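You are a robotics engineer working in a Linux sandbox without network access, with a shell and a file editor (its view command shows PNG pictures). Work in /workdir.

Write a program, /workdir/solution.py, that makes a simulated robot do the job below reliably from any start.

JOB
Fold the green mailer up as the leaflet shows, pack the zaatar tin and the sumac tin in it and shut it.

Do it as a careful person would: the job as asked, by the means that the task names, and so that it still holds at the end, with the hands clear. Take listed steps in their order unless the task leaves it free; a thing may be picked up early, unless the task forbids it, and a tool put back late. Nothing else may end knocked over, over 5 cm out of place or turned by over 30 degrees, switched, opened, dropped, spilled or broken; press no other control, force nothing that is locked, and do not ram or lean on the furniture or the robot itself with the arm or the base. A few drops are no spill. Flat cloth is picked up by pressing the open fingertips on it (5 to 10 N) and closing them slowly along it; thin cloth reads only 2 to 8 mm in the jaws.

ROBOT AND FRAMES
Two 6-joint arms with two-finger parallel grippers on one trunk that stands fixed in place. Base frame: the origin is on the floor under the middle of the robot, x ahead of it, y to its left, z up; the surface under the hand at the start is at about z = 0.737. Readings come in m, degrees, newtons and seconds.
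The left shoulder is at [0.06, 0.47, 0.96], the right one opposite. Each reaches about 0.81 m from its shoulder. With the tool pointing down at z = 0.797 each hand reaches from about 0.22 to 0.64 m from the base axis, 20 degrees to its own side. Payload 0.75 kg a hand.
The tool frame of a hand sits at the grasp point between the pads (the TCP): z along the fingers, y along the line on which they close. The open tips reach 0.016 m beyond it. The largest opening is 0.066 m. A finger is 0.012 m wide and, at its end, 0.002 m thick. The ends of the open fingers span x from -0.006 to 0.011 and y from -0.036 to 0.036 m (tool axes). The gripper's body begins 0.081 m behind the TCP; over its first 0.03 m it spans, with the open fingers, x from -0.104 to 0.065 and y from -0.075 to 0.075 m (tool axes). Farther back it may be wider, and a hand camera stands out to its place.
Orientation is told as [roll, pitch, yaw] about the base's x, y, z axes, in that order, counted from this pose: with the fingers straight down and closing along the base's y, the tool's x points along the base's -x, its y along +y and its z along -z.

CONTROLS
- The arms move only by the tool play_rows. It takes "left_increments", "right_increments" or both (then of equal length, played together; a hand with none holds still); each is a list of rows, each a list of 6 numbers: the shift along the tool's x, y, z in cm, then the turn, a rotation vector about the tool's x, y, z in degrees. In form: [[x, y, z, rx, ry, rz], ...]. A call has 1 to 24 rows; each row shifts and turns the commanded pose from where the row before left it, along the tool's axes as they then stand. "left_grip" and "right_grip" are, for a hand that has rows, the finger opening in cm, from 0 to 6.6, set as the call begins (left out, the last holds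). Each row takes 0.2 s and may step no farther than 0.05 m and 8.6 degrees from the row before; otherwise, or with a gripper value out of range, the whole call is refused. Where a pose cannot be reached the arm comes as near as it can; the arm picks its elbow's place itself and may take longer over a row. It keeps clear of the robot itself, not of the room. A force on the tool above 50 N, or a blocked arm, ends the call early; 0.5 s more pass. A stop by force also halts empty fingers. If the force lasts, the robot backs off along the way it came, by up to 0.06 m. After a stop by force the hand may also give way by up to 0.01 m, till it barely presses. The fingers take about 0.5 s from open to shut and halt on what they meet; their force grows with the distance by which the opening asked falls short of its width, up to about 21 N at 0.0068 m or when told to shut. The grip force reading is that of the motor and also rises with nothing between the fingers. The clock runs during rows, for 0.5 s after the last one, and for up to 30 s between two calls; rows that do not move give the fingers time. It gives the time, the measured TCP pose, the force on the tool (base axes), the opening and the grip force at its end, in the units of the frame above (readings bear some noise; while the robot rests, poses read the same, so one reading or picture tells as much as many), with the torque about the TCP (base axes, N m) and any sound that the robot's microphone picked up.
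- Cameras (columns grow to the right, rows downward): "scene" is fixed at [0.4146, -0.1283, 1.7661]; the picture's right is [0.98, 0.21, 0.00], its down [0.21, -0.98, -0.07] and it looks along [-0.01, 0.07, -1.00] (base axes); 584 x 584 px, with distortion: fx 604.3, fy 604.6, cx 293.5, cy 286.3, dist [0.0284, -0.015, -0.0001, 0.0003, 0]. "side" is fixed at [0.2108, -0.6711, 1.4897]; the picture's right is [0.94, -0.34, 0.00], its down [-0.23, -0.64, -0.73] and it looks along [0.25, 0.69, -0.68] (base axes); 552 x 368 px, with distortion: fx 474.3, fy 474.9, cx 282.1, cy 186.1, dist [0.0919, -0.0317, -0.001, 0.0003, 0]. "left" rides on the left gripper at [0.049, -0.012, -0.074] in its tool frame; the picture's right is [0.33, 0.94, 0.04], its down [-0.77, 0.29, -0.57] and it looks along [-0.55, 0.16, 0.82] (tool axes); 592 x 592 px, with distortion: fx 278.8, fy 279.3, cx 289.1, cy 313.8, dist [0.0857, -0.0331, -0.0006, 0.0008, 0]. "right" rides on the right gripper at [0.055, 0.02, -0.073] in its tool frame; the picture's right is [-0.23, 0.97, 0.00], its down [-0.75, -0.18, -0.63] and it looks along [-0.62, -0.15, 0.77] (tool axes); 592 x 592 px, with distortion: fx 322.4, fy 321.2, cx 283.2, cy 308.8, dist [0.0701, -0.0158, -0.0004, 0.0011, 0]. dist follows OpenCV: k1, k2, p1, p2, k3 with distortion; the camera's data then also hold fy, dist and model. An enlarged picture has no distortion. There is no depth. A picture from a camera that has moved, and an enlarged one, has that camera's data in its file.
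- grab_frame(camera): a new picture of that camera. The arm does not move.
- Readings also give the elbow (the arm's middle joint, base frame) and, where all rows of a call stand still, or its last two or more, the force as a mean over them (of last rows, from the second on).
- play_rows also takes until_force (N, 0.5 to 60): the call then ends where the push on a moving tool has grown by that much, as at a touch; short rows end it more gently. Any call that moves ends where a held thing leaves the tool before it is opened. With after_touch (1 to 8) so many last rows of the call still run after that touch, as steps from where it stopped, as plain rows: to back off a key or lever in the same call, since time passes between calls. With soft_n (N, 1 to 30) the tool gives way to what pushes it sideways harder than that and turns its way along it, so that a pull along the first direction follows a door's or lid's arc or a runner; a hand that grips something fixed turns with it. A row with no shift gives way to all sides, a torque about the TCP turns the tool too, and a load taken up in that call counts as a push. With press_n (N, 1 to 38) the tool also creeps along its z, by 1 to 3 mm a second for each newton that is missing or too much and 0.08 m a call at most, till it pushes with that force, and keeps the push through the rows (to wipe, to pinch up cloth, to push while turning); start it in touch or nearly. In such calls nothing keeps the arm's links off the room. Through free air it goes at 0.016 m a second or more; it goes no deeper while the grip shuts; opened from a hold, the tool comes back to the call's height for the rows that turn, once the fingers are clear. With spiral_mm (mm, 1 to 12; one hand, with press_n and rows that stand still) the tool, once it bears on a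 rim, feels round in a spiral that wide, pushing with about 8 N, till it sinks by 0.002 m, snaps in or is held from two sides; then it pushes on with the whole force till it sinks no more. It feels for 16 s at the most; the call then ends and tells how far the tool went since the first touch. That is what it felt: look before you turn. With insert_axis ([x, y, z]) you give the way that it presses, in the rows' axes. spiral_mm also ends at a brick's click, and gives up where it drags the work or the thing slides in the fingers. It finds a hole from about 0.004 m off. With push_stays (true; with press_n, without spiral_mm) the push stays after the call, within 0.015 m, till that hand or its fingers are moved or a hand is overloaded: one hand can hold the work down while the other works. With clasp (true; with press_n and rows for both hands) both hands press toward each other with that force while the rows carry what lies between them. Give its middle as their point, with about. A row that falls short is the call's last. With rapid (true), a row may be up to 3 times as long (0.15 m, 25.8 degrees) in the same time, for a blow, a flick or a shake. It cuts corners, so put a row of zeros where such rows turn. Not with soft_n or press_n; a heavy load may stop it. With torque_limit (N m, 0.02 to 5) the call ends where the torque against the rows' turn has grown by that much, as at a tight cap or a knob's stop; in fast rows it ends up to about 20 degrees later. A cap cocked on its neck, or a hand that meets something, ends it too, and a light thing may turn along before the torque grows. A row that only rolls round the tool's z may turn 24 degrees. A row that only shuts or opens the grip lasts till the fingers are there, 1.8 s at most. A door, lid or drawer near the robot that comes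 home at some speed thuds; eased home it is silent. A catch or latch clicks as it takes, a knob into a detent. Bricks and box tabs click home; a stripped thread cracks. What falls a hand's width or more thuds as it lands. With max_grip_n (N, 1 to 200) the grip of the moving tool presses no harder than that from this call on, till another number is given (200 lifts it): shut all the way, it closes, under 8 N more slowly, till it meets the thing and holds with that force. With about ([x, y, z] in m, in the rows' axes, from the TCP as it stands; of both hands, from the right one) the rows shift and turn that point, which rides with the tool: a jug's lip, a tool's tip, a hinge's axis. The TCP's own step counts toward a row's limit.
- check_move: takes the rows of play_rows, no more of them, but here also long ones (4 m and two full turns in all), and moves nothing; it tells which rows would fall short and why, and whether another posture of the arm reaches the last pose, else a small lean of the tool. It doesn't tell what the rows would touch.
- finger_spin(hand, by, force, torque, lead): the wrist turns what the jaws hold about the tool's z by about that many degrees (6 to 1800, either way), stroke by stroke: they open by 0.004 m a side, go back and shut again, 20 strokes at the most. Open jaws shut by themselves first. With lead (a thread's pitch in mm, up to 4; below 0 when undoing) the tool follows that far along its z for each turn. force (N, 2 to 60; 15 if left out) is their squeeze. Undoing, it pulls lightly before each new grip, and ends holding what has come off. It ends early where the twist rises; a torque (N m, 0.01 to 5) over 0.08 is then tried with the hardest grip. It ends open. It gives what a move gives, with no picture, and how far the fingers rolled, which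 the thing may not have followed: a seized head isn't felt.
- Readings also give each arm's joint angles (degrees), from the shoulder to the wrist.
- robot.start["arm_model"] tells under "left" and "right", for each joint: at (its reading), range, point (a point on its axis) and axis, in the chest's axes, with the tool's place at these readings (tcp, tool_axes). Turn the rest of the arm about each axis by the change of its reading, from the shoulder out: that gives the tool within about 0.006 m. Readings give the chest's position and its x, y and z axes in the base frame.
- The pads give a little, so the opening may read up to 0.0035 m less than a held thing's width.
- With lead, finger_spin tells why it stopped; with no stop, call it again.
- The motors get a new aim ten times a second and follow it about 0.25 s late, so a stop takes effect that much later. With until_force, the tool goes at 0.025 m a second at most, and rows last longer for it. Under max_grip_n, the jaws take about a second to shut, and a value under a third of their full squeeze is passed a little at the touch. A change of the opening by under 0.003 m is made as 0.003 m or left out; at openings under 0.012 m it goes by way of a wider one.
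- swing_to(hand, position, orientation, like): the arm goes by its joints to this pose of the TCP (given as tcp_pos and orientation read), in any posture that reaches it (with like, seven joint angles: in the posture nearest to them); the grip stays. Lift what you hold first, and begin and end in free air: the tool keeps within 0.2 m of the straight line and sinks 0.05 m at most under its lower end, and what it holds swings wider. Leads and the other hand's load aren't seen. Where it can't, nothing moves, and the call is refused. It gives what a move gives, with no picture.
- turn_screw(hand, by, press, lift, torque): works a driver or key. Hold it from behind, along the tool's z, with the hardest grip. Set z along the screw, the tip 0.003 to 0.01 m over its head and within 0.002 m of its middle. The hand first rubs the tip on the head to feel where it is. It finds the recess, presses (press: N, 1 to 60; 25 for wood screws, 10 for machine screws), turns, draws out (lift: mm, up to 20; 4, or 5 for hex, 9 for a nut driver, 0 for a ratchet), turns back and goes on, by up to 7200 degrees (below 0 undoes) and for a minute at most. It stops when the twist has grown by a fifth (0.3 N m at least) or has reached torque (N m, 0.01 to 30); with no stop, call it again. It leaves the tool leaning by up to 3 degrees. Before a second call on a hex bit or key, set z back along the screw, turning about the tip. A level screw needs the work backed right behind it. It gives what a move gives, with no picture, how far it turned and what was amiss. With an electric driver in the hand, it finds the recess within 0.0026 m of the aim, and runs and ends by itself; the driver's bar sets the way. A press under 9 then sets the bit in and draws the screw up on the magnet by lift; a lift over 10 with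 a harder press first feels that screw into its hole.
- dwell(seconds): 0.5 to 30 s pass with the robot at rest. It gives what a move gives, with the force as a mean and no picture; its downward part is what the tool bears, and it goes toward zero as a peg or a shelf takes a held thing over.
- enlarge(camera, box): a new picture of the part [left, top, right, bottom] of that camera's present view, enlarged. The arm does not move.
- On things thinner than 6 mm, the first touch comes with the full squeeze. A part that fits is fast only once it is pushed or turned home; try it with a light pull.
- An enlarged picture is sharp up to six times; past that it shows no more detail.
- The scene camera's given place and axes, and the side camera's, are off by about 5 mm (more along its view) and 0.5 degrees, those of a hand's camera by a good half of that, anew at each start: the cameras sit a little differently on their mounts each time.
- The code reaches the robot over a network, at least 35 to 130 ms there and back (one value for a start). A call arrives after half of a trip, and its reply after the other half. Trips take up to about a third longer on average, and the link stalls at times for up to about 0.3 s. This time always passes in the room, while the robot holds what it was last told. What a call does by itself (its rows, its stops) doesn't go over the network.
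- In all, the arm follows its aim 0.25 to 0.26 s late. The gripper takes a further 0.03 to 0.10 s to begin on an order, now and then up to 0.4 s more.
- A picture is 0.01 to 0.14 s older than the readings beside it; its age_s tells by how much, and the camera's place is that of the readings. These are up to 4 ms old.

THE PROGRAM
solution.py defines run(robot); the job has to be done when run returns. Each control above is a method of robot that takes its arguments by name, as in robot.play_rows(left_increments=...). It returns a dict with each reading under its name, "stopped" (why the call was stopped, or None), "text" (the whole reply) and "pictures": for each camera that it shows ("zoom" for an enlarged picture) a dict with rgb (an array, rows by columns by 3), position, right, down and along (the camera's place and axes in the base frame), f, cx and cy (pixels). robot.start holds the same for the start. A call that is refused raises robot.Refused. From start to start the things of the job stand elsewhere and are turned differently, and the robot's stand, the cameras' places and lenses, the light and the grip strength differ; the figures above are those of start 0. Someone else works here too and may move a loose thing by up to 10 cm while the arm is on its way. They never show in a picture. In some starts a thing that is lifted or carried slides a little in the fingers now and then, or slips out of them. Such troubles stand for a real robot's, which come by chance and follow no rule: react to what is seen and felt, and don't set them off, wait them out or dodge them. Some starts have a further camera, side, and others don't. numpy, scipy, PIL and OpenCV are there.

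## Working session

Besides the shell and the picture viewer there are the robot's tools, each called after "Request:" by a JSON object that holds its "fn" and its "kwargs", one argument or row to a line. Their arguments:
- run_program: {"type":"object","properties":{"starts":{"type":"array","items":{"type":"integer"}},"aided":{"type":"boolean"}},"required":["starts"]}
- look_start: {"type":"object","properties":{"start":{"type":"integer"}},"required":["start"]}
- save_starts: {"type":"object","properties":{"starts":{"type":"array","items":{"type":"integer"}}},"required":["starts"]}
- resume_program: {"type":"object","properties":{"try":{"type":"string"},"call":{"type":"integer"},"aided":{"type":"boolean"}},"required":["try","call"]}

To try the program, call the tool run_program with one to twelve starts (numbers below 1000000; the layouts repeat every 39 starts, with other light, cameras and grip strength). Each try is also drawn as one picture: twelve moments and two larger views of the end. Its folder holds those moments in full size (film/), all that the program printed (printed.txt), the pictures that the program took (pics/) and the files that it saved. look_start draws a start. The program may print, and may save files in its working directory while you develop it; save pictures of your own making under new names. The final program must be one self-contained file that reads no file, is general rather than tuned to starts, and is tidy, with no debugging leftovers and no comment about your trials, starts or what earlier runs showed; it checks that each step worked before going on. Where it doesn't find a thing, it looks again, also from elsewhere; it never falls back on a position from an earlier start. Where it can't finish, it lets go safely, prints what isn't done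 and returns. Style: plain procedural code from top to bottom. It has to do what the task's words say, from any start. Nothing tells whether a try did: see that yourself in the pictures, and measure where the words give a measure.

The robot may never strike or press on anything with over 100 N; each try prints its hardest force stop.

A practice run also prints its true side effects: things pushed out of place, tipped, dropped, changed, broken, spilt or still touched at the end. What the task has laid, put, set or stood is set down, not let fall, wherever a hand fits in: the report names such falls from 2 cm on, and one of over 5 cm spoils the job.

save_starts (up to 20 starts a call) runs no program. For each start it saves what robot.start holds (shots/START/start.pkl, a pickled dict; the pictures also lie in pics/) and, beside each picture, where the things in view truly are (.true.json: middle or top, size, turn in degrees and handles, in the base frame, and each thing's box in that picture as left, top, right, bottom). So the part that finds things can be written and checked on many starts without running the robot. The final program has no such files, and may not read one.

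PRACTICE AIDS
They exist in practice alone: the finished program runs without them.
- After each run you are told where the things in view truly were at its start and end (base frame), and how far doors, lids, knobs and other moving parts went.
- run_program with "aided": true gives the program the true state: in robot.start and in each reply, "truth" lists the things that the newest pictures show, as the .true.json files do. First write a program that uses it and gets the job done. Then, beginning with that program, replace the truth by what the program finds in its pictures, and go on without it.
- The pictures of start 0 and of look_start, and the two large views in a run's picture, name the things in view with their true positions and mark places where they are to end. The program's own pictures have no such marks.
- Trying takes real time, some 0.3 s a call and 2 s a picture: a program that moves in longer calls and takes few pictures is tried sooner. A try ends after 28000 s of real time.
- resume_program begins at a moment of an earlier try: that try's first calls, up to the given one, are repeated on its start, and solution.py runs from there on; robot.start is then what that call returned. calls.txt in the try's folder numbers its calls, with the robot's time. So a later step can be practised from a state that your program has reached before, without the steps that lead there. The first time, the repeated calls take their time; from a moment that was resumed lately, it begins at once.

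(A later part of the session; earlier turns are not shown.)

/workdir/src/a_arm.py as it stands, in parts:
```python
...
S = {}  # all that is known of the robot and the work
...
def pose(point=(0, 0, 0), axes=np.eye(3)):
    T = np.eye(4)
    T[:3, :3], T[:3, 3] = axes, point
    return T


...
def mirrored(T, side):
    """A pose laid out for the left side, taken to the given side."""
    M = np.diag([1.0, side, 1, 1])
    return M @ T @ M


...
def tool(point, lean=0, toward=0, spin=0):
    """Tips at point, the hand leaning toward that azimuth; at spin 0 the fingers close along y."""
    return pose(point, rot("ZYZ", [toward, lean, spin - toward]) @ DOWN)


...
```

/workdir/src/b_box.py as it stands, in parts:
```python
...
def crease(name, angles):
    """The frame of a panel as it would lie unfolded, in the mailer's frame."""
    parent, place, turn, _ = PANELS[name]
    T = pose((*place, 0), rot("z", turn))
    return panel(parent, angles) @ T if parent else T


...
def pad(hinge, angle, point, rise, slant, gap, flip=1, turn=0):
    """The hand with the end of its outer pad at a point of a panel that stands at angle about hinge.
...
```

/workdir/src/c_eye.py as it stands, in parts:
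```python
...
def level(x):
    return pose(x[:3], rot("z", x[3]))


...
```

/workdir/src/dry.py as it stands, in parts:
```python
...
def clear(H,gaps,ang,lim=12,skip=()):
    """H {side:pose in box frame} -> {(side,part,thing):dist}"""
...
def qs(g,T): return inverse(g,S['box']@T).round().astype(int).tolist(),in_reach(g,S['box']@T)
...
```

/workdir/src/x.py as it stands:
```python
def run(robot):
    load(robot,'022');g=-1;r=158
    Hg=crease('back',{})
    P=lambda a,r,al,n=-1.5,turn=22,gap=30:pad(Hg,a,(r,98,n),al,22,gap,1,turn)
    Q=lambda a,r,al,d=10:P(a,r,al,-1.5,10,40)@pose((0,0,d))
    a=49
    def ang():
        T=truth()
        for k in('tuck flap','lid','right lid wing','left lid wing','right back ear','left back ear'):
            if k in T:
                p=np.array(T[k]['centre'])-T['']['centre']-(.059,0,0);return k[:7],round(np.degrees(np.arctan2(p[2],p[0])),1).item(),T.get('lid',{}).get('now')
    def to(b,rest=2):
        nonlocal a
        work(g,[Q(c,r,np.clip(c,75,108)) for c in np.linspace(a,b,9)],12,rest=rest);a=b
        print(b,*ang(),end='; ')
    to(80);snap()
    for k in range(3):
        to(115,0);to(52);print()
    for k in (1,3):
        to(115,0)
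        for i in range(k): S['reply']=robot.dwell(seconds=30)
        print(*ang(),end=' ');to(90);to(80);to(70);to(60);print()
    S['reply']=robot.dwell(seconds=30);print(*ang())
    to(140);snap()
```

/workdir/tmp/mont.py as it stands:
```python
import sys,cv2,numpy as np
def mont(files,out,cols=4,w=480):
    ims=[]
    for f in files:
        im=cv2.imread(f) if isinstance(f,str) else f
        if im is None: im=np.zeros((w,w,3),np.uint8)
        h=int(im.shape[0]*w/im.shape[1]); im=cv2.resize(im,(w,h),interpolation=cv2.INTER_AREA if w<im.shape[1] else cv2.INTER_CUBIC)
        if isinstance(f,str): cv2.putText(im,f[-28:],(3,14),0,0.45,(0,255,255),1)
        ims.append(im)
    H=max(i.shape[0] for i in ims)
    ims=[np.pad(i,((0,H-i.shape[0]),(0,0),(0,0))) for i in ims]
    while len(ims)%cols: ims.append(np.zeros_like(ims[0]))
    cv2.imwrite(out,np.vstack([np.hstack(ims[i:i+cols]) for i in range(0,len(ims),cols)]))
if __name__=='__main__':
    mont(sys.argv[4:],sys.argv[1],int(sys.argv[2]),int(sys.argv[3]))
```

```bash
cd /workdir
cat > tmp/t2.py <<'E'
exec(open('src/dry.py').read())
S['box']=level((390,0,742,0));ims=[]
Hd=mirrored(tool((0,180,4),28,90,-90),-1);print(qs(-1,Hd))
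for a,al,d in((35,70,12),(60,70,25),(90,90,35),(120,108,35),(160,108,35)):
    T=pad(crease('back',{}),a,(158,100,-1.5),al,32,55,1,0)@pose((0,0,d));H={1:T,-1:Hd}
    print(a,qs(1,T),clear(H,{1:55,-1:40},{'back':a},10))
print('front')
for hd in(tool((-10,68,4),30,110,-70),tool((-10,68,4),25,110,110)):
  Hd=mirrored(hd,-1);print(qs(-1,Hd))
  for a,al,d in((0,80,0),(50,90,0),(25,70,8),(90,75,12),(155,70,0)):
    T=pad(crease('front',{}),a,(55-12*(a>100),-60,-1.5),al,15,30,-1,0)@pose((0,0,d));H={1:T,-1:Hd}
    print(a,qs(1,T),clear(H,{1:30,-1:40},{'back':88,'front':a},20))
E
python tmp/t2.py
```

```text
([30, 32, 113, 52, 31, -105], np.True_)
35 ([-26, 75, 11, -37, 95, 56], np.False_) {'L:lid': (7, 'tf+'), 'L:wingL': (-1, 'tf+')}
60 ([-29, 52, 49, -38, 82, 62], np.True_) {'L:lid': (2, 'tf+'), 'L:wingL': (0, 'tf+')}
90 ([-37, 28, 91, -35, 47, 74], np.True_) {'L:lid': (0, 'tf+'), 'L:tuck': (7, 'f+'), 'L:wingL': (0, 'tf+')}
120 ([-49, 18, 116, -39, 13, 82], np.True_) {'L:lid': (-1, 'tf+'), 'L:tuck': (8, 'f+'), 'L:wingL': (-1, 'f+')}
160 ([-59, 26, 127, -162, 9, -162], np.True_) {'L:lid': (-1, 'tf+'), 'L:wingL': (-1, 'tf+'), 'L:plat': (0, 'rail')}
front
([47, 36, 105, 46, 16, -65], np.True_)
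0 ([-67, 47, 78, 16, 66, 13], np.True_) {'L:table': (12, 'f-'), 'L:plat': (13, 'rail'), 'R:wingR': (5, 'rail'), 'R:table': (14, 'f+'), 'R:hand': (-8, 'rail')}
50 ([-62, 47, 69, 7, 78, 26], np.True_) {'L:front': (0, 'tf-'), 'R:fearR': (12, 'cam'), 'R:wingR': (5, 'rail'), 'R:table': (14, 'f+'), 'R:hand': (-9, 'rail')}
25 ([-70, 44, 82, 26, 65, 3], np.True_) {'L:front': (0, 'tf-'), 'L:plat': (5, 'rail'), 'R:wingR': (5, 'rail'), 'R:table': (14, 'f+'), 'R:hand': (-5, 'rail')}
90 ([-63, 45, 73, 21, 71, 16], np.True_) {'L:front': (-1, 'tf-'), 'L:fearL': (19, 'tf-'), 'R:front': (-1, 'bf+'), 'R:fearR': (-1, 'f+'), 'R:wingR': (5, 'rail'), 'R:table': (14, 'f+'), 'R:hand': (-8, 'rail')}
155 ([-62, 50, 68, 26, 68, 14], np.True_) {'L:front': (-1, 'tf-'), 'R:front': (-1, 'tf+'), 'R:fearR': (8, 'f+'), 'R:wingR': (5, 'rail'), 'R:table': (14, 'f+'), 'R:hand': (-8, 'bf+')}
([47, 37, 102, 28, 20, 133], np.True_)
0 ([-67, 47, 78, 16, 66, 13], np.True_) {'L:table': (12, 'f-'), 'L:plat': (13, 'rail'), 'R:lid': (19, 'rail'), 'R:wingR': (3, 'rail'), 'R:table': (16, 'f+'), 'R:hand': (-6, 'rail')}
50 ([-62, 47, 69, 7, 78, 26], np.True_) {'L:front': (0, 'tf-'), 'R:lid': (19, 'rail'), 'R:wingR': (3, 'rail'), 'R:table': (16, 'f+'), 'R:hand': (-8, 'rail')}
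25 ([-70, 44, 82, 26, 65, 3], np.True_) {'L:front': (0, 'tf-'), 'L:plat': (5, 'rail'), 'R:lid': (19, 'rail'), 'R:wingR': (3, 'rail'), 'R:table': (16, 'f+'), 'R:hand': (-6, 'rail')}
90 ([-63, 45, 73, 21, 71, 16], np.True_) {'L:front': (-1, 'tf-'), 'L:fearL': (19, 'tf-'), 'R:front': (-1, 'f-'), 'R:lid': (19, 'rail'), 'R:fearR': (-1, 'f-'), 'R:wingR': (3, 'rail'), 'R:table': (16, 'f+'), 'R:hand': (-9, 'rail')}
155 ([-62, 50, 68, 26, 68, 14], np.True_) {'L:front': (-1, 'tf-'), 'R:front': (-1, 'tf-'), 'R:lid': (19, 'rail'), 'R:fearR': (10, 'f+'), 'R:wingR': (3, 'rail'), 'R:table': (16, 'f+'), 'R:hand': (-10, 'bf-')}
```

```bash
cd /workdir && cat b.sh && cat src/a_arm.py
```

```text
cat src/a_arm.py src/b_box.py src/c_eye.py src/d_job.py src/dev.py ${1:-src/x.py} > solution.py
"""Folds the green mailer, packs the two tins in it and shuts it.

Lengths are in mm, angles in degrees, forces in N. A hand is named by its side: +1 left, -1 right.
A hand's pose has the tool's axes and lies between the fingertips. Poses of the work are given in
the mailer's frame: origin in the middle of its bottom, x toward the lid, y to the left, z up.
"""
import cv2
import numpy as np
from scipy.ndimage import map_coordinates
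from scipy.optimize import least_squares
from scipy.spatial.transform import Rotation

S = {}  # all that is known of the robot and the work


class Failed(Exception):
    """A step could not be done."""


# ---------------------------------------------------------------- geometry

def cos(angle):
    return np.cos(np.radians(angle))


def sin(angle):
    return np.sin(np.radians(angle))


def rot(axes, angles):
    return Rotation.from_euler(axes, angles, degrees=True).as_matrix()


def pose(point=(0, 0, 0), axes=np.eye(3)):
    T = np.eye(4)
    T[:3, :3], T[:3, 3] = axes, point
    return T


def twist(x):
    """The pose made of a shift x[:3] and a rotation vector x[3:]."""
    return pose(x[:3], Rotation.from_rotvec(x[3:6], degrees=True).as_matrix())


def difference(A, B):
    """The twist that leads from A to B, in the axes of A."""
    D = np.linalg.inv(A) @ B
    return np.r_[D[:3, 3], Rotation.from_matrix(D[:3, :3]).as_rotvec(degrees=True)]


def apply(T, points):
    return np.asarray(points) @ T[:3, :3].T + T[:3, 3]


def shifted(T, x=0, y=0, z=0):
    return pose((x, y, z)) @ T


def mirrored(T, side):
    """A pose laid out for the left side, taken to the given side."""
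    M = np.diag([1.0, side, 1, 1])
    return M @ T @ M


def heading(T):
    return np.degrees(np.arctan2(T[1, 0], T[0, 0]))


# ---------------------------------------------------------------- the arms

HAND = {1: "left", -1: "right"}
DOWN = np.diag([-1.0, 1, -1])
TIP = pose((2.5, 0, 16))
UPPER_ARM, FOREARM, WRIST = np.array([59.55, 0, 300]), 300, 199.7
JOINT_LOW = np.array([-174, -103, 3, -174, 8, -174])
JOINT_HIGH = np.array([174, 69.5, 177, 174, 125, 174])
STIFFNESS = np.array([1.5, 5.9, 5.5, 0.3, 1.7, 0.25])  # N m per degree
FRICTION = np.array([0.14, 0.18, 0.42, 0.1, 0.2, 0.11])  # degrees by which a joint trails


def shoulder(side):
    return np.array([60.0, 470 * side, 960])


def forward(side, q):
    """The hand's pose (base frame) at the joint angles q."""
    waist = rot("z", q[0])
    forearm = waist @ rot("y", q[1] + q[2] - 90)
    R = forearm @ rot("XYX", q[3:]) @ rot("y", 90)
    elbow = shoulder(side) + waist @ rot("y", q[1]) @ UPPER_ARM
    return pose(elbow + forearm[:, 0] * FOREARM + R[:, 2] * WRIST, R) @ TIP


def inverse(side, T):
    """The joint angles for a pose of the hand (base frame)."""
    w = apply(T @ np.linalg.inv(TIP), (0, 0, -WRIST)) - shoulder(side)
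    out, far, upper = np.hypot(w[0], w[1]), np.linalg.norm(w), np.linalg.norm(UPPER_ARM)
    rise = np.arctan2(w[2], out) + np.arccos(np.clip((upper**2 + far**2 - FOREARM**2) / (2 * upper * far), -1, 1))
    waist = np.degrees(np.arctan2(w[1], w[0]))
    lift = 90 - np.degrees(rise + np.arctan2(UPPER_ARM[0], UPPER_ARM[2]))
    dip = np.degrees(np.arctan2(upper * np.sin(rise) - w[2], out - upper * np.cos(rise)))
    wrist = Rotation.from_matrix(rot("ZY", [waist, dip]).T @ T[:3, :3] @ rot("y", -90))
    return np.r_[waist, lift, dip + 90 - lift, wrist.as_euler("XYX", degrees=True)]


def in_reach(side, T):
    q = inverse(side, T)
    return np.abs(forward(side, q) - T).max() < 0.1 and (q > JOINT_LOW).all() and (q < JOINT_HIGH).all()


def lead(side, q, moving, force):
    """By how much the soft joints must be led to stand at q and push with that force at the tips."""
    waist = rot("z", q[0])
    forearm = waist @ rot("YX", [q[1] + q[2] - 90, q[3]])
    along = (forearm @ rot("y", q[4]))[:, 0]
    elbow = shoulder(side) + waist @ rot("y", q[1]) @ UPPER_ARM
    wrist = elbow + forearm[:, 0] * FOREARM
    axes = np.array([waist[:, 2], waist[:, 1], waist[:, 1], forearm[:, 0], forearm[:, 1], along])
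    pivots = np.array([shoulder(side), shoulder(side), elbow, wrist, wrist, wrist])

    def torques(point, push):
        return (np.cross(point - pivots, push) * axes).sum(1) / 1000

    weight = (torques(0.3 * shoulder(side) + 0.7 * elbow, (0, 0, 7.85)) * [0, 1, 0, 0, 0, 0]
              + torques((elbow + wrist) / 2, (0, 0, 7.35)) + torques(wrist + along * 100, (0, 0, 7.35)))
    sag = weight * [0, 0.15, 0.25, 0, 0, 0] + [0, 0, 0, 0, 0.2, 0]
    drag = moving * (FRICTION + abs(weight) * [0, 0.085, 0, 0, 0, 0])
    return sag + drag + torques(forward(side, q)[:3, 3], force) / STIFFNESS


def read_pose(side):
    reply, name = S["reply"], HAND[side]
    return pose(np.array(reply[name + "_tcp_pos"]) * 1000, rot("xyz", reply[name + "_orientation"]) @ DOWN) @ TIP


def joints(side):
    """The true joint angles: the readings with their calibrated offsets."""
    return inverse(side, read_pose(side)) + S["offsets"][side]


def here(side):
    """Where the hand is, in the mailer's frame."""
    return np.linalg.inv(S["box"]) @ forward(side, joints(side))


def aimed(side):
    """Where the hand was last sent, in the mailer's frame."""
    return np.linalg.inv(S["box"]) @ S["aim"][side]


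def opening(side):
    return S["reply"][HAND[side] + "_grip_width"] * 1000


def swing(side, T):
    """Takes the arm by its joints to a pose (base frame), which also makes its command known."""
    tcp = T @ np.linalg.inv(TIP)
    angles = Rotation.from_matrix(T[:3, :3] @ DOWN).as_euler("xyz", degrees=True)
    S["reply"] = S["robot"].swing_to(hand=HAND[side], position=(tcp[:3, 3] / 1000).tolist(), orientation=angles.tolist())
    S["command"][side] = S["aim"][side] = T
    S["force"][side] = np.zeros(3)


def play(commands, grip, **options):
    """Sends lists of commanded poses (base frame) as rows, after checking that none falls short."""
    for first in range(0, max(map(len, commands.values())), 24):
        rows = {}
        for side, poses in commands.items():
            chain = np.array([S["command"][side]] + poses[first:first + 24]) @ np.linalg.inv(TIP)
            rows[HAND[side] + "_increments"] = [(difference(A, B) * [0.1, 0.1, 0.1, 1, 1, 1]).tolist()
                                                for A, B in zip(chain, chain[1:])]
        verdict = S["robot"].check_move(**rows)["text"]
        if "short" in verdict:
            raise Failed(verdict)
        grips = {HAND[side] + "_grip": float(width) / 10 for side, width in grip.items()}
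        S["reply"] = S["robot"].play_rows(**rows, **grips, **options)
        for side, poses in commands.items():
            S["command"][side] = poses[first:first + 24][-1]
        if S["reply"]["stopped"]:
            for side in HAND:
                S["command"][side], S["aim"][side] = read_pose(side), forward(side, joints(side))
                S["force"][side] = np.zeros(3)
            raise Failed(S["reply"]["stopped"])


def move(paths, step=25, grip=None, force=None, rest=1, **options):
    """Moves the hands through poses {side: pose or list}, at most step mm a row.

    force {side: vector or list} is what the tips are to push with at those poses.
    """
    paths = {side: S["box"] @ np.reshape(path, (-1, 4, 4)) for side, path in paths.items()}
    count = max(map(len, paths.values()))
    pushes = {side: np.broadcast_to((force or {}).get(side, 0.0), (count, 3)) @ S["box"][:3, :3].T for side in paths}
    before = {side: joints(side) for side in paths}
    commands = {side: [] for side in paths}
    aim, push = dict(S["aim"]), dict(S["force"])
    for i in range(count):
        ways = {side: difference(aim[side], paths[side][i]) for side in paths}
        rows = max(max(np.linalg.norm(way[:3]) / step, np.linalg.norm(way[3:]) / min(6, step),
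                       np.linalg.norm(pushes[side][i] - push[side]) / 8) for side, way in ways.items())
        rows = max(1, int(np.ceil(rows)))
        for side, way in ways.items():
            for part in np.arange(1, rows + 1) / rows:
                T = aim[side] @ twist(way * part)
                if not in_reach(side, T):
                    raise Failed(f"the {HAND[side]} arm does not reach")
                q = inverse(side, T)
                change, before[side] = q - before[side], q
                S["moving"][side] = np.where(abs(change) > 0.03, np.sign(change), S["moving"][side])
                ahead = lead(side, q, S["moving"][side], push[side] + (pushes[side][i] - push[side]) * part)
                commands[side].append(forward(side, q + ahead - S["offsets"][side]))
            aim[side], push[side] = paths[side][i], pushes[side][i]
    chain = {side: [S["command"][side]] for side in paths}
    for targets in zip(*commands.values()):
        ways = [difference(chain[side][-1], T) for side, T in zip(paths, targets)]
        rows = 1 + int(max(max(np.linalg.norm(way[:3]) / 48, np.linalg.norm(way[3:]) / 8.4) for way in ways))
        for side, way in zip(paths, ways):
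            chain[side] += [chain[side][-1] @ twist(way * (j + 1) / rows) for j in range(rows)]
    play({side: poses[1:] + poses[-1:] * rest for side, poses in chain.items()}, grip or {}, **options)
    S["aim"], S["force"] = aim, push


def tool(point, lean=0, toward=0, spin=0):
    """Tips at point, the hand leaning toward that azimuth; at spin 0 the fingers close along y."""
    return pose(point, rot("ZYZ", [toward, lean, spin - toward]) @ DOWN)


def touch_down(poses, newtons):
    """Sets the fingertips {side: pose} down on what lies there. Gives the poses in which they bear.

    The joints give by about a millimetre for each newton, so the push also finds a surface that lies lower.
    """
    move(poses, force={side: (0, 0, newtons / 2) for side in poses}, rest=0)
    move({side: [T] * 5 for side, T in poses.items()},
         force={side: [(0, 0, z * newtons) for z in (0.2, -0.1, -0.4, -0.7, -1)] for side in poses})
    found = {side: pose(here(side)[:3, 3], T[:3, :3]) for side, T in poses.items()}
    move(found, force={side: (0, 0, -newtons) for side in poses}, rest=0)
    return found


def begin(robot):
    S.update(robot=robot, reply=robot.start, box=pose(), angles={}, cameras={})
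    for key in ("offsets", "mount", "moving"):
        S[key] = {side: np.zeros(6) for side in HAND}
    S["force"] = {side: np.zeros(3) for side in HAND}
    S["command"] = {side: read_pose(side) for side in HAND}
    S["aim"] = dict(S["command"])


def slide(paths, newtons):
    """Draws what lies under the pressing fingertips along these paths."""
    ways = {side: path[-1][:3, 3] - path[0][:3, 3] for side, path in paths.items()}
    move(paths, 10, force={side: (0.6 * way / (np.linalg.norm(way) + 2) - (0, 0, 1)) * newtons for side, way in ways.items()})


def lift_off(sides, height):
    """Takes the push away, then lifts the hands."""
    move({side: [here(side), shifted(here(side), z=8), shifted(aimed(side), z=height)] for side in sides}, rest=0)


def work(side, path, step=25, grip=None, force=(0, 0, 0), **options):
    """Moves one hand through poses that are laid out for the left side."""
    move({side: mirrored(np.array(path), side)}, step, None if grip is None else {side: grip},
         {side: np.array(force) * (1, side, 1)}, **options)


def hold_down(side, T, newtons=25, grip=40, height=70):
    """One hand comes down on the card at a pose laid out for the left side and stays pressing."""
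    work(side, [shifted(T, z=height), shifted(T, z=15)], 35, grip, rest=0)
    touch_down({side: mirrored(T, side)}, newtons)
```

```bash
cd /workdir && cat src/b_box.py src/c_eye.py src/d_job.py
```

```text
# ---------------------------------------------------------------- the mailer

def symmetric(half):
    return half + [(x, -y) for x, y in half[::-1]]


CARD = 3.0
EAR = [(0, 3.5), (51, 3.5), (55, 7), (55, 37.5), (30.5, 51), (0, 53.5)]
WING = [(0, 2), (11.8, 5), (20.8, 12), (30.3, 23), (38.1, 36), (46.1, 52.5), (46.1, 92), (0, 108.5)]

# Each panel: its parent, its crease's place and heading in the parent's frame, and its outline in
# its own frame, in which x runs away from the crease and z points into the finished box.
PANELS = {
    "bottom": (None, (0, 0), 0, symmetric([(59, 93.2), (-59, 93.2)])),
    "front": ("bottom", (-59, 0), 180, symmetric([(44.4, 2.8), (47.2, 7.8), (55, 11), (55, 90), (0, 90)])),
    "back": ("bottom", (59, 0), 0, symmetric([(55, 90), (0, 90)])),
    "lid": ("back", (55, 0), 0, symmetric([(115, 82.3), (0, 82.3)])),
    "tuck": ("lid", (115, 0), 0,
             symmetric([(49.3, 55.6), (47.6, 64), (42.9, 71.2), (35.7, 75.9), (27.3, 77.6), (0, 77.6)])),
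}
for g in HAND:
    PANELS["outer", g] = ("bottom", (0, 93.2 * g), 90 * g, symmetric([(55.1, 60.5), (0, 60.5)]))
    PANELS["top", g] = (("outer", g), (55.1, 0), 0, symmetric([(6.9, 56.2), (0, 56.5)]))
    PANELS["inner", g] = (("top", g), (6.9, 0), 0, symmetric([(53.1, 53.5), (0, 56.2)]))
    PANELS["front ear", g] = ("front", (0, -90 * g), -90 * g, [(x, y * g) for x, y in EAR][::g])
    PANELS["back ear", g] = ("back", (0, 90 * g), 90 * g, [(x, -y * g) for x, y in EAR][::-g])
    PANELS["wing", g] = ("lid", (0, 82.2 * g), 90 * g, [(x, -y * g) for x, y in WING][::-g])


def crease(name, angles):
    """The frame of a panel as it would lie unfolded, in the mailer's frame."""
    parent, place, turn, _ = PANELS[name]
    T = pose((*place, 0), rot("z", turn))
    return panel(parent, angles) @ T if parent else T


def panel(name, angles):
    return crease(name, angles) @ pose(axes=rot("y", -angles.get(name, 0)))


def pad(hinge, angle, point, rise, slant, gap, flip=1, turn=0):
    """The hand with the end of its outer pad at a point of a panel that stands at angle about hinge.

    The hand itself stands at the angle rise about the hinge, slants along it and is turned about the
    upright. The fingers are gap apart; flip is the direction along the hinge in which the camera sits.
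    """
    z = -np.array([cos(rise) * cos(slant), sin(slant), sin(rise) * cos(slant)])
    y = -flip * np.array([-sin(rise), 0, cos(rise)])
    axes = rot("z", turn) @ np.c_[np.cross(y, z), y, z]
    return hinge @ pose(rot("y", -angle) @ point, axes) @ pose((0, -flip * gap / 2, 0))


# ---------------------------------------------------------------- seeing

def stated_pose(picture):
    U, _, V = np.linalg.svd(np.c_[picture["right"], picture["down"], picture["along"]])
    return pose(np.array(picture["position"]) * 1000, U @ V)


def project(picture, points, camera=None):
    """Pixels of points in the base frame."""
    camera = picture["pose"] if camera is None else camera
    seen = (np.asarray(points) - camera[:3, 3]) @ camera[:3, :3]
    x, y = (seen[..., i] / np.maximum(seen[..., 2], 1) for i in (0, 1))
    k1, k2, p1, p2 = picture.get("dist", np.zeros(5))[:4]
    r2 = np.minimum(x * x + y * y, 3)
    radial = 1 + k1 * r2 + k2 * r2 * r2 + 2 * np.clip(p1 * y + p2 * x, -0.01, 0.01)
    return np.stack([(x * radial + p2 * r2) * picture["f"] + picture["cx"],
                     (y * radial + p1 * r2) * picture.get("fy", picture["f"]) + picture["cy"]], -1)


def prepared(picture, camera):
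    return dict(picture, pose=camera, smooth=cv2.GaussianBlur(picture["rgb"].astype(np.float32), (0, 0), 0.8))


def hand_picture(side):
    picture = S["robot"].grab_frame(camera=HAND[side])["pictures"][HAND[side]]
    picture["bracket"] = np.linalg.inv(read_pose(side)) @ stated_pose(picture)
    return prepared(picture, forward(side, joints(side)) @ picture["bracket"] @ twist(S["mount"][side]))


def room_picture(name="scene", around=None):
    """A picture of a fixed camera, enlarged to the points around (base frame) if these are given."""
    if around is None:
        picture = S["cameras"][name] = S["robot"].grab_frame(camera=name)["pictures"][name]
    else:
        whole = S["cameras"][name]
        pixels = np.clip(project(whole, around, stated_pose(whole)), 0, whole["rgb"].shape[1::-1])
        box = [int(v) for v in (*pixels.min(0), *pixels.max(0))]
        picture = S["robot"].enlarge(camera=name, box=box)["pictures"]["zoom"]
    return prepared(picture, S["mount"].get(name, pose()) @ stated_pose(picture))


def colours(picture, pixels):
    """The colours at these pixels; NaN outside the picture."""
    where = [pixels[..., 1], pixels[..., 0]]
    return np.stack([map_coordinates(picture["smooth"][..., i], where, order=1, cval=np.nan) for i in range(3)], -1)


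def greenness(rgb):
    return (rgb[..., 1] - rgb[..., 0]) / (rgb[..., 1] + rgb[..., 0] + 20)


def top_view(picture, height, xs, ys):
    """The picture laid on a level plane: rows follow xs, columns ys (base frame)."""
    x, y = np.meshgrid(xs, ys, indexing="ij")
    return colours(picture, project(picture, np.stack([x, y, np.full(x.shape, height)], -1)))


def corners(name, angles):
    outline = np.array(PANELS[name][3])
    return apply(panel(name, angles), np.c_[outline, np.zeros(len(outline))])


def rim_points(name, spacing=4):
    """Points along a panel's edges and the edges' directions there, in the panel's frame."""
    outline = np.array([(x, y, 0) for x, y in PANELS[name][3]])
    points, directions = [], []
    for a, b in zip(outline, np.roll(outline, -1, 0)):
        count = int(np.linalg.norm(b - a) / spacing)
        points += [a + (b - a) * (i + 0.5) / count for i in range(count)]
        directions += [(b - a) / np.linalg.norm(b - a)] * count
    return np.array(points), np.array(directions)


def match_outline(picture, camera, box, angles, radius):
    """Seeks the mailer's outline within radius pixels of where the model has it.

    Gives the model's points (mailer's frame), the pixels found for them and the outline's normals there.
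    """
    mask = np.zeros(picture["rgb"].shape[:2], np.uint8)
    points, normals = [], []
    for name in PANELS:
        rim, directions = rim_points(name)
        T = panel(name, angles)
        faces = [apply(T, rim + (0, 0, z)) for z in (-CARD / 2, CARD / 2)]
        low, high = (project(picture, apply(box, face), camera) for face in faces)
        middle, ahead, inward = (project(picture, apply(box @ T, rim + d), camera)
                                 for d in (0, directions, np.cross((0, 0, 1), directions)))
        normal = (ahead - middle)[:, ::-1] * (1, -1)
        normal *= (np.sign(((middle - inward) * normal).sum(1)) / (np.linalg.norm(normal, axis=1) + 1e-9))[:, None]
        points.append(np.where(((high - low) * normal).sum(1)[:, None] > 0, faces[1], faces[0]))
        normals.append(normal)
        cv2.fillPoly(mask, [np.clip(middle, -3000, 3000).round().astype(np.int32)], 1)
    points, normals = np.vstack(points), np.vstack(normals)
    pixels = project(picture, apply(box, points), camera)
    free = sum(map_coordinates(mask, (pixels + normals * d).T[::-1], order=0, cval=1) for d in (2, 5, 9)) == 0
    points, normals, pixels = points[free], normals[free], pixels[free]

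    steps = np.arange(-radius - 5, radius + 5.1, 0.5)
    rgb = colours(picture, pixels[:, None] + normals[:, None] * steps[:, None])
    red, green = rgb[..., 0], greenness(rgb)
    plausible = (green[:, :-20] > 0.07) & (green[:, 16:-4] < green[:, :-20] - 0.06) & (green[:, 16:-4] < 0.06)
    rise = np.nan_to_num(np.where(plausible, red[:, 12:-8] - red[:, 8:-12], 0))
    near_peak = abs(np.arange(rise.shape[1]) - rise.argmax(1)[:, None]) <= 4
    weight = np.maximum(rise - 0.5 * rise.max(1)[:, None], 0) * near_peak
    found = pixels + normals * (weight @ steps[10:-10] / (weight.sum(1) + 1e-9))[:, None]
    good = rise.max(1) > 6
    return points[good], found[good], normals[good]


def fit_camera(picture, box, radii):
    """The camera's pose that fits the flat blank, the information matrix of that fit and its good points."""
    camera = picture["pose"]
    for radius in radii:
        points, found, normals = match_outline(picture, camera, box, {}, radius)
        points = apply(box, points)

        def misses(x):
            return np.r_[((project(picture, points, camera @ twist(x)) - found) * normals).sum(1), x * radius / 100]

        fit = least_squares(misses, np.zeros(6), loss="cauchy", f_scale=max(0.5, radius / 5), max_nfev=15)
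        camera = camera @ twist(fit.x)
    return camera, fit.jac.T @ fit.jac, (abs(fit.fun) < 1).sum()


def level(x):
    return pose(x[:3], rot("z", x[3]))


def fit_box(pictures, box, angles, radii=(16, 8, 4, 3)):
    """The mailer's place on the table that fits these pictures, and the number of good points."""
    for radius in radii:
        matches = [(picture, *match_outline(picture, picture["pose"], box, angles, radius)) for picture in pictures]

        def misses(x):
            T = box @ level((x[0], x[1], 0, x[2]))
            return np.concatenate([((project(picture, apply(T, points)) - found) * normals).sum(1)
                                   for picture, points, found, normals in matches] + [x / 5])

        fit = least_squares(misses, np.zeros(3), loss="cauchy", f_scale=max(0.7, radius / 5))
        box = box @ level((fit.x[0], fit.x[1], 0, fit.x[2]))
    return box, (abs(fit.fun) < 1.5).sum()


def seek_blank(picture, height):
    """The best match of the flat blank's shape among the green in a picture, and its score (1 is perfect)."""
    cell, half = 5, 64
    xs, ys = np.arange(-200, 950, cell), np.arange(-900, 700, cell)
    green = np.nan_to_num(np.clip((greenness(top_view(picture, height, xs, ys)) - 0.08) / 0.05, -1, 1))
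    best = (-1, None)
    for turn in range(-90, 91, 3):
        shape = np.zeros((2 * half + 1,) * 2, np.float32)
        for name in PANELS:
            outline = (corners(name, {}) @ rot("z", turn).T)[:, 1::-1] / cell + half
            cv2.fillPoly(shape, [outline.round().astype(np.int32)], 1)
        template = 2 * shape - cv2.dilate(shape, np.ones((11, 11)))
        _, score, _, (j, i) = cv2.minMaxLoc(cv2.matchTemplate(green.astype(np.float32), template, cv2.TM_CCORR))
        if score / abs(template).sum() > best[0]:
            best = (score / abs(template).sum(), level((xs[i + half], ys[j + half], height, turn)))
    return fit_box([picture], best[1], {}, (8, 4, 3))[0], best[0]


def solve_calibration(views):
    """Finds the joints' offsets, the hand cameras' seats and the blank's place from views of the blank."""
    box = S["box"]

    def camera(view, offsets, mount):
        return forward(view["side"], view["joints"] + offsets) @ view["bracket"] @ twist(mount)

    for view in views:
        plain = camera(view, 0, np.zeros(6))
        slack = np.array([difference(plain, camera(view, d, np.zeros(6))) for d in np.eye(6) * 0.08])
        view["whiten"] = np.linalg.inv(np.linalg.cholesky(slack.T @ slack + 2 * np.linalg.inv(view["information"])))

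    def misses(x):
        placed, own = box @ level(x[24:]), {1: x[:12], -1: x[12:24]}
        return np.concatenate([view["whiten"] @ difference(placed @ view["seen"], camera(view, *own[view["side"]].reshape(2, 6)))
                               for view in views] + [x / ([1, 1, 1, 2, 2, 3, 3, 3, 3, 0.4, 0.4, 0.4] * 2 + [30] * 4)])

    fit = least_squares(misses, np.zeros(28), loss="soft_l1", f_scale=2)
    for side, own in ((1, fit.x[:12]), (-1, fit.x[12:24])):
        S["offsets"][side], S["mount"][side] = own.reshape(2, 6)
        S["aim"][side] = forward(side, joints(side))
    S["box"] = box @ level(fit.x[24:])
    return np.median(abs(fit.fun))


# ---------------------------------------------------------------- getting ready

def parked(side):
    return np.linalg.inv(S["box"]) @ mirrored(tool((330, 380, 960), 0, 0, -30), side)


def from_shoulder(side, point, least=8):
    """A pose with the tips at point (mailer's frame) that leans toward the shoulder as little as it can."""
    toward = apply(np.linalg.inv(S["box"]), shoulder(side)) - point
    toward = np.degrees(np.arctan2(toward[1], toward[0]))
    for lean in range(least, 41, 4):
        T = tool(point, lean, toward, toward + 180)
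        if in_reach(side, S["box"] @ shifted(T, -15 * cos(toward), -15 * sin(toward), -25)):
            return T
    return None


def drag_blank(goal):
    """Both hands press on the flat parts of the blank and slide it to goal (base frame)."""
    way = difference(S["box"], goal)
    stages = [twist(way * part) for part in np.linspace(0, 1, 6)]
    paths = {}
    for side in HAND:
        for x, y in ((0, 150), (0, 175), (85, 105), (175, 80)):
            path = [from_shoulder(side, apply(stage, (x, y * side, CARD / 2))) for stage in stages]
            if all(T is not None and (S["box"] @ T)[0, 3] > 290 for T in path):
                paths[side] = path
                break
        else:
            raise Failed("the blank is out of reach")
    move({side: shifted(paths[side][0], z=110) for side in HAND}, 45, grip={1: 0, -1: 0}, rest=0)
    move({side: shifted(paths[side][0], z=25) for side in HAND}, rest=0)
    found = touch_down({side: paths[side][0] for side in HAND}, 20)
    paths = {side: [shifted(T, *(found[side] - paths[side][0])[:3, 3]) for T in paths[side]] for side in HAND}
    slide(paths, 12)
    lift_off(HAND, 110)
    S["box"] = goal
    move({side: parked(side) for side in HAND}, 45)


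def calibrate():
    """Each hand looks at the flat blank in many postures; from that the arms and cameras are trued."""
    views = []
    for side in HAND:
        for lean, toward, spin in ((15, 120, -58), (35, 90, -100), (25, 90, -155), (5, 120, -188), (20, 180, -130),
                                   (20, -90, -90), (20, -90, 0), (5, 120, 72), (35, 90, 90), (40, 90, 0)):
            T = tool((35, 115 if toward < 0 else 50, 0), lean, toward, spin) @ pose((20, 0, -170))
            move({side: mirrored(T, side)}, 45, grip={side: 66}, rest=2)
            picture = hand_picture(side)
            camera, information, count = fit_camera(picture, S["box"], (45, 30, 20, 12, 6, 3, 3))
            S.setdefault('dbg',[]).append((picture,S['moving'][side].copy(),count,side,camera))  # DEV
            if count > 50:
                views.append(dict(side=side, joints=inverse(side, read_pose(side)), bracket=picture["bracket"],
                                  seen=np.linalg.inv(S["box"]) @ camera, information=information))
                views[-1]['moving']=S['moving'][side].copy()  # DEV
        move({side: parked(side)}, 45)
    print('cal',solve_calibration(views),min(d[2] for d in S['dbg']),S['offsets'],S['mount'])  # DEV
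    S['views']=views;S.pop('dbg')  # DEV
```

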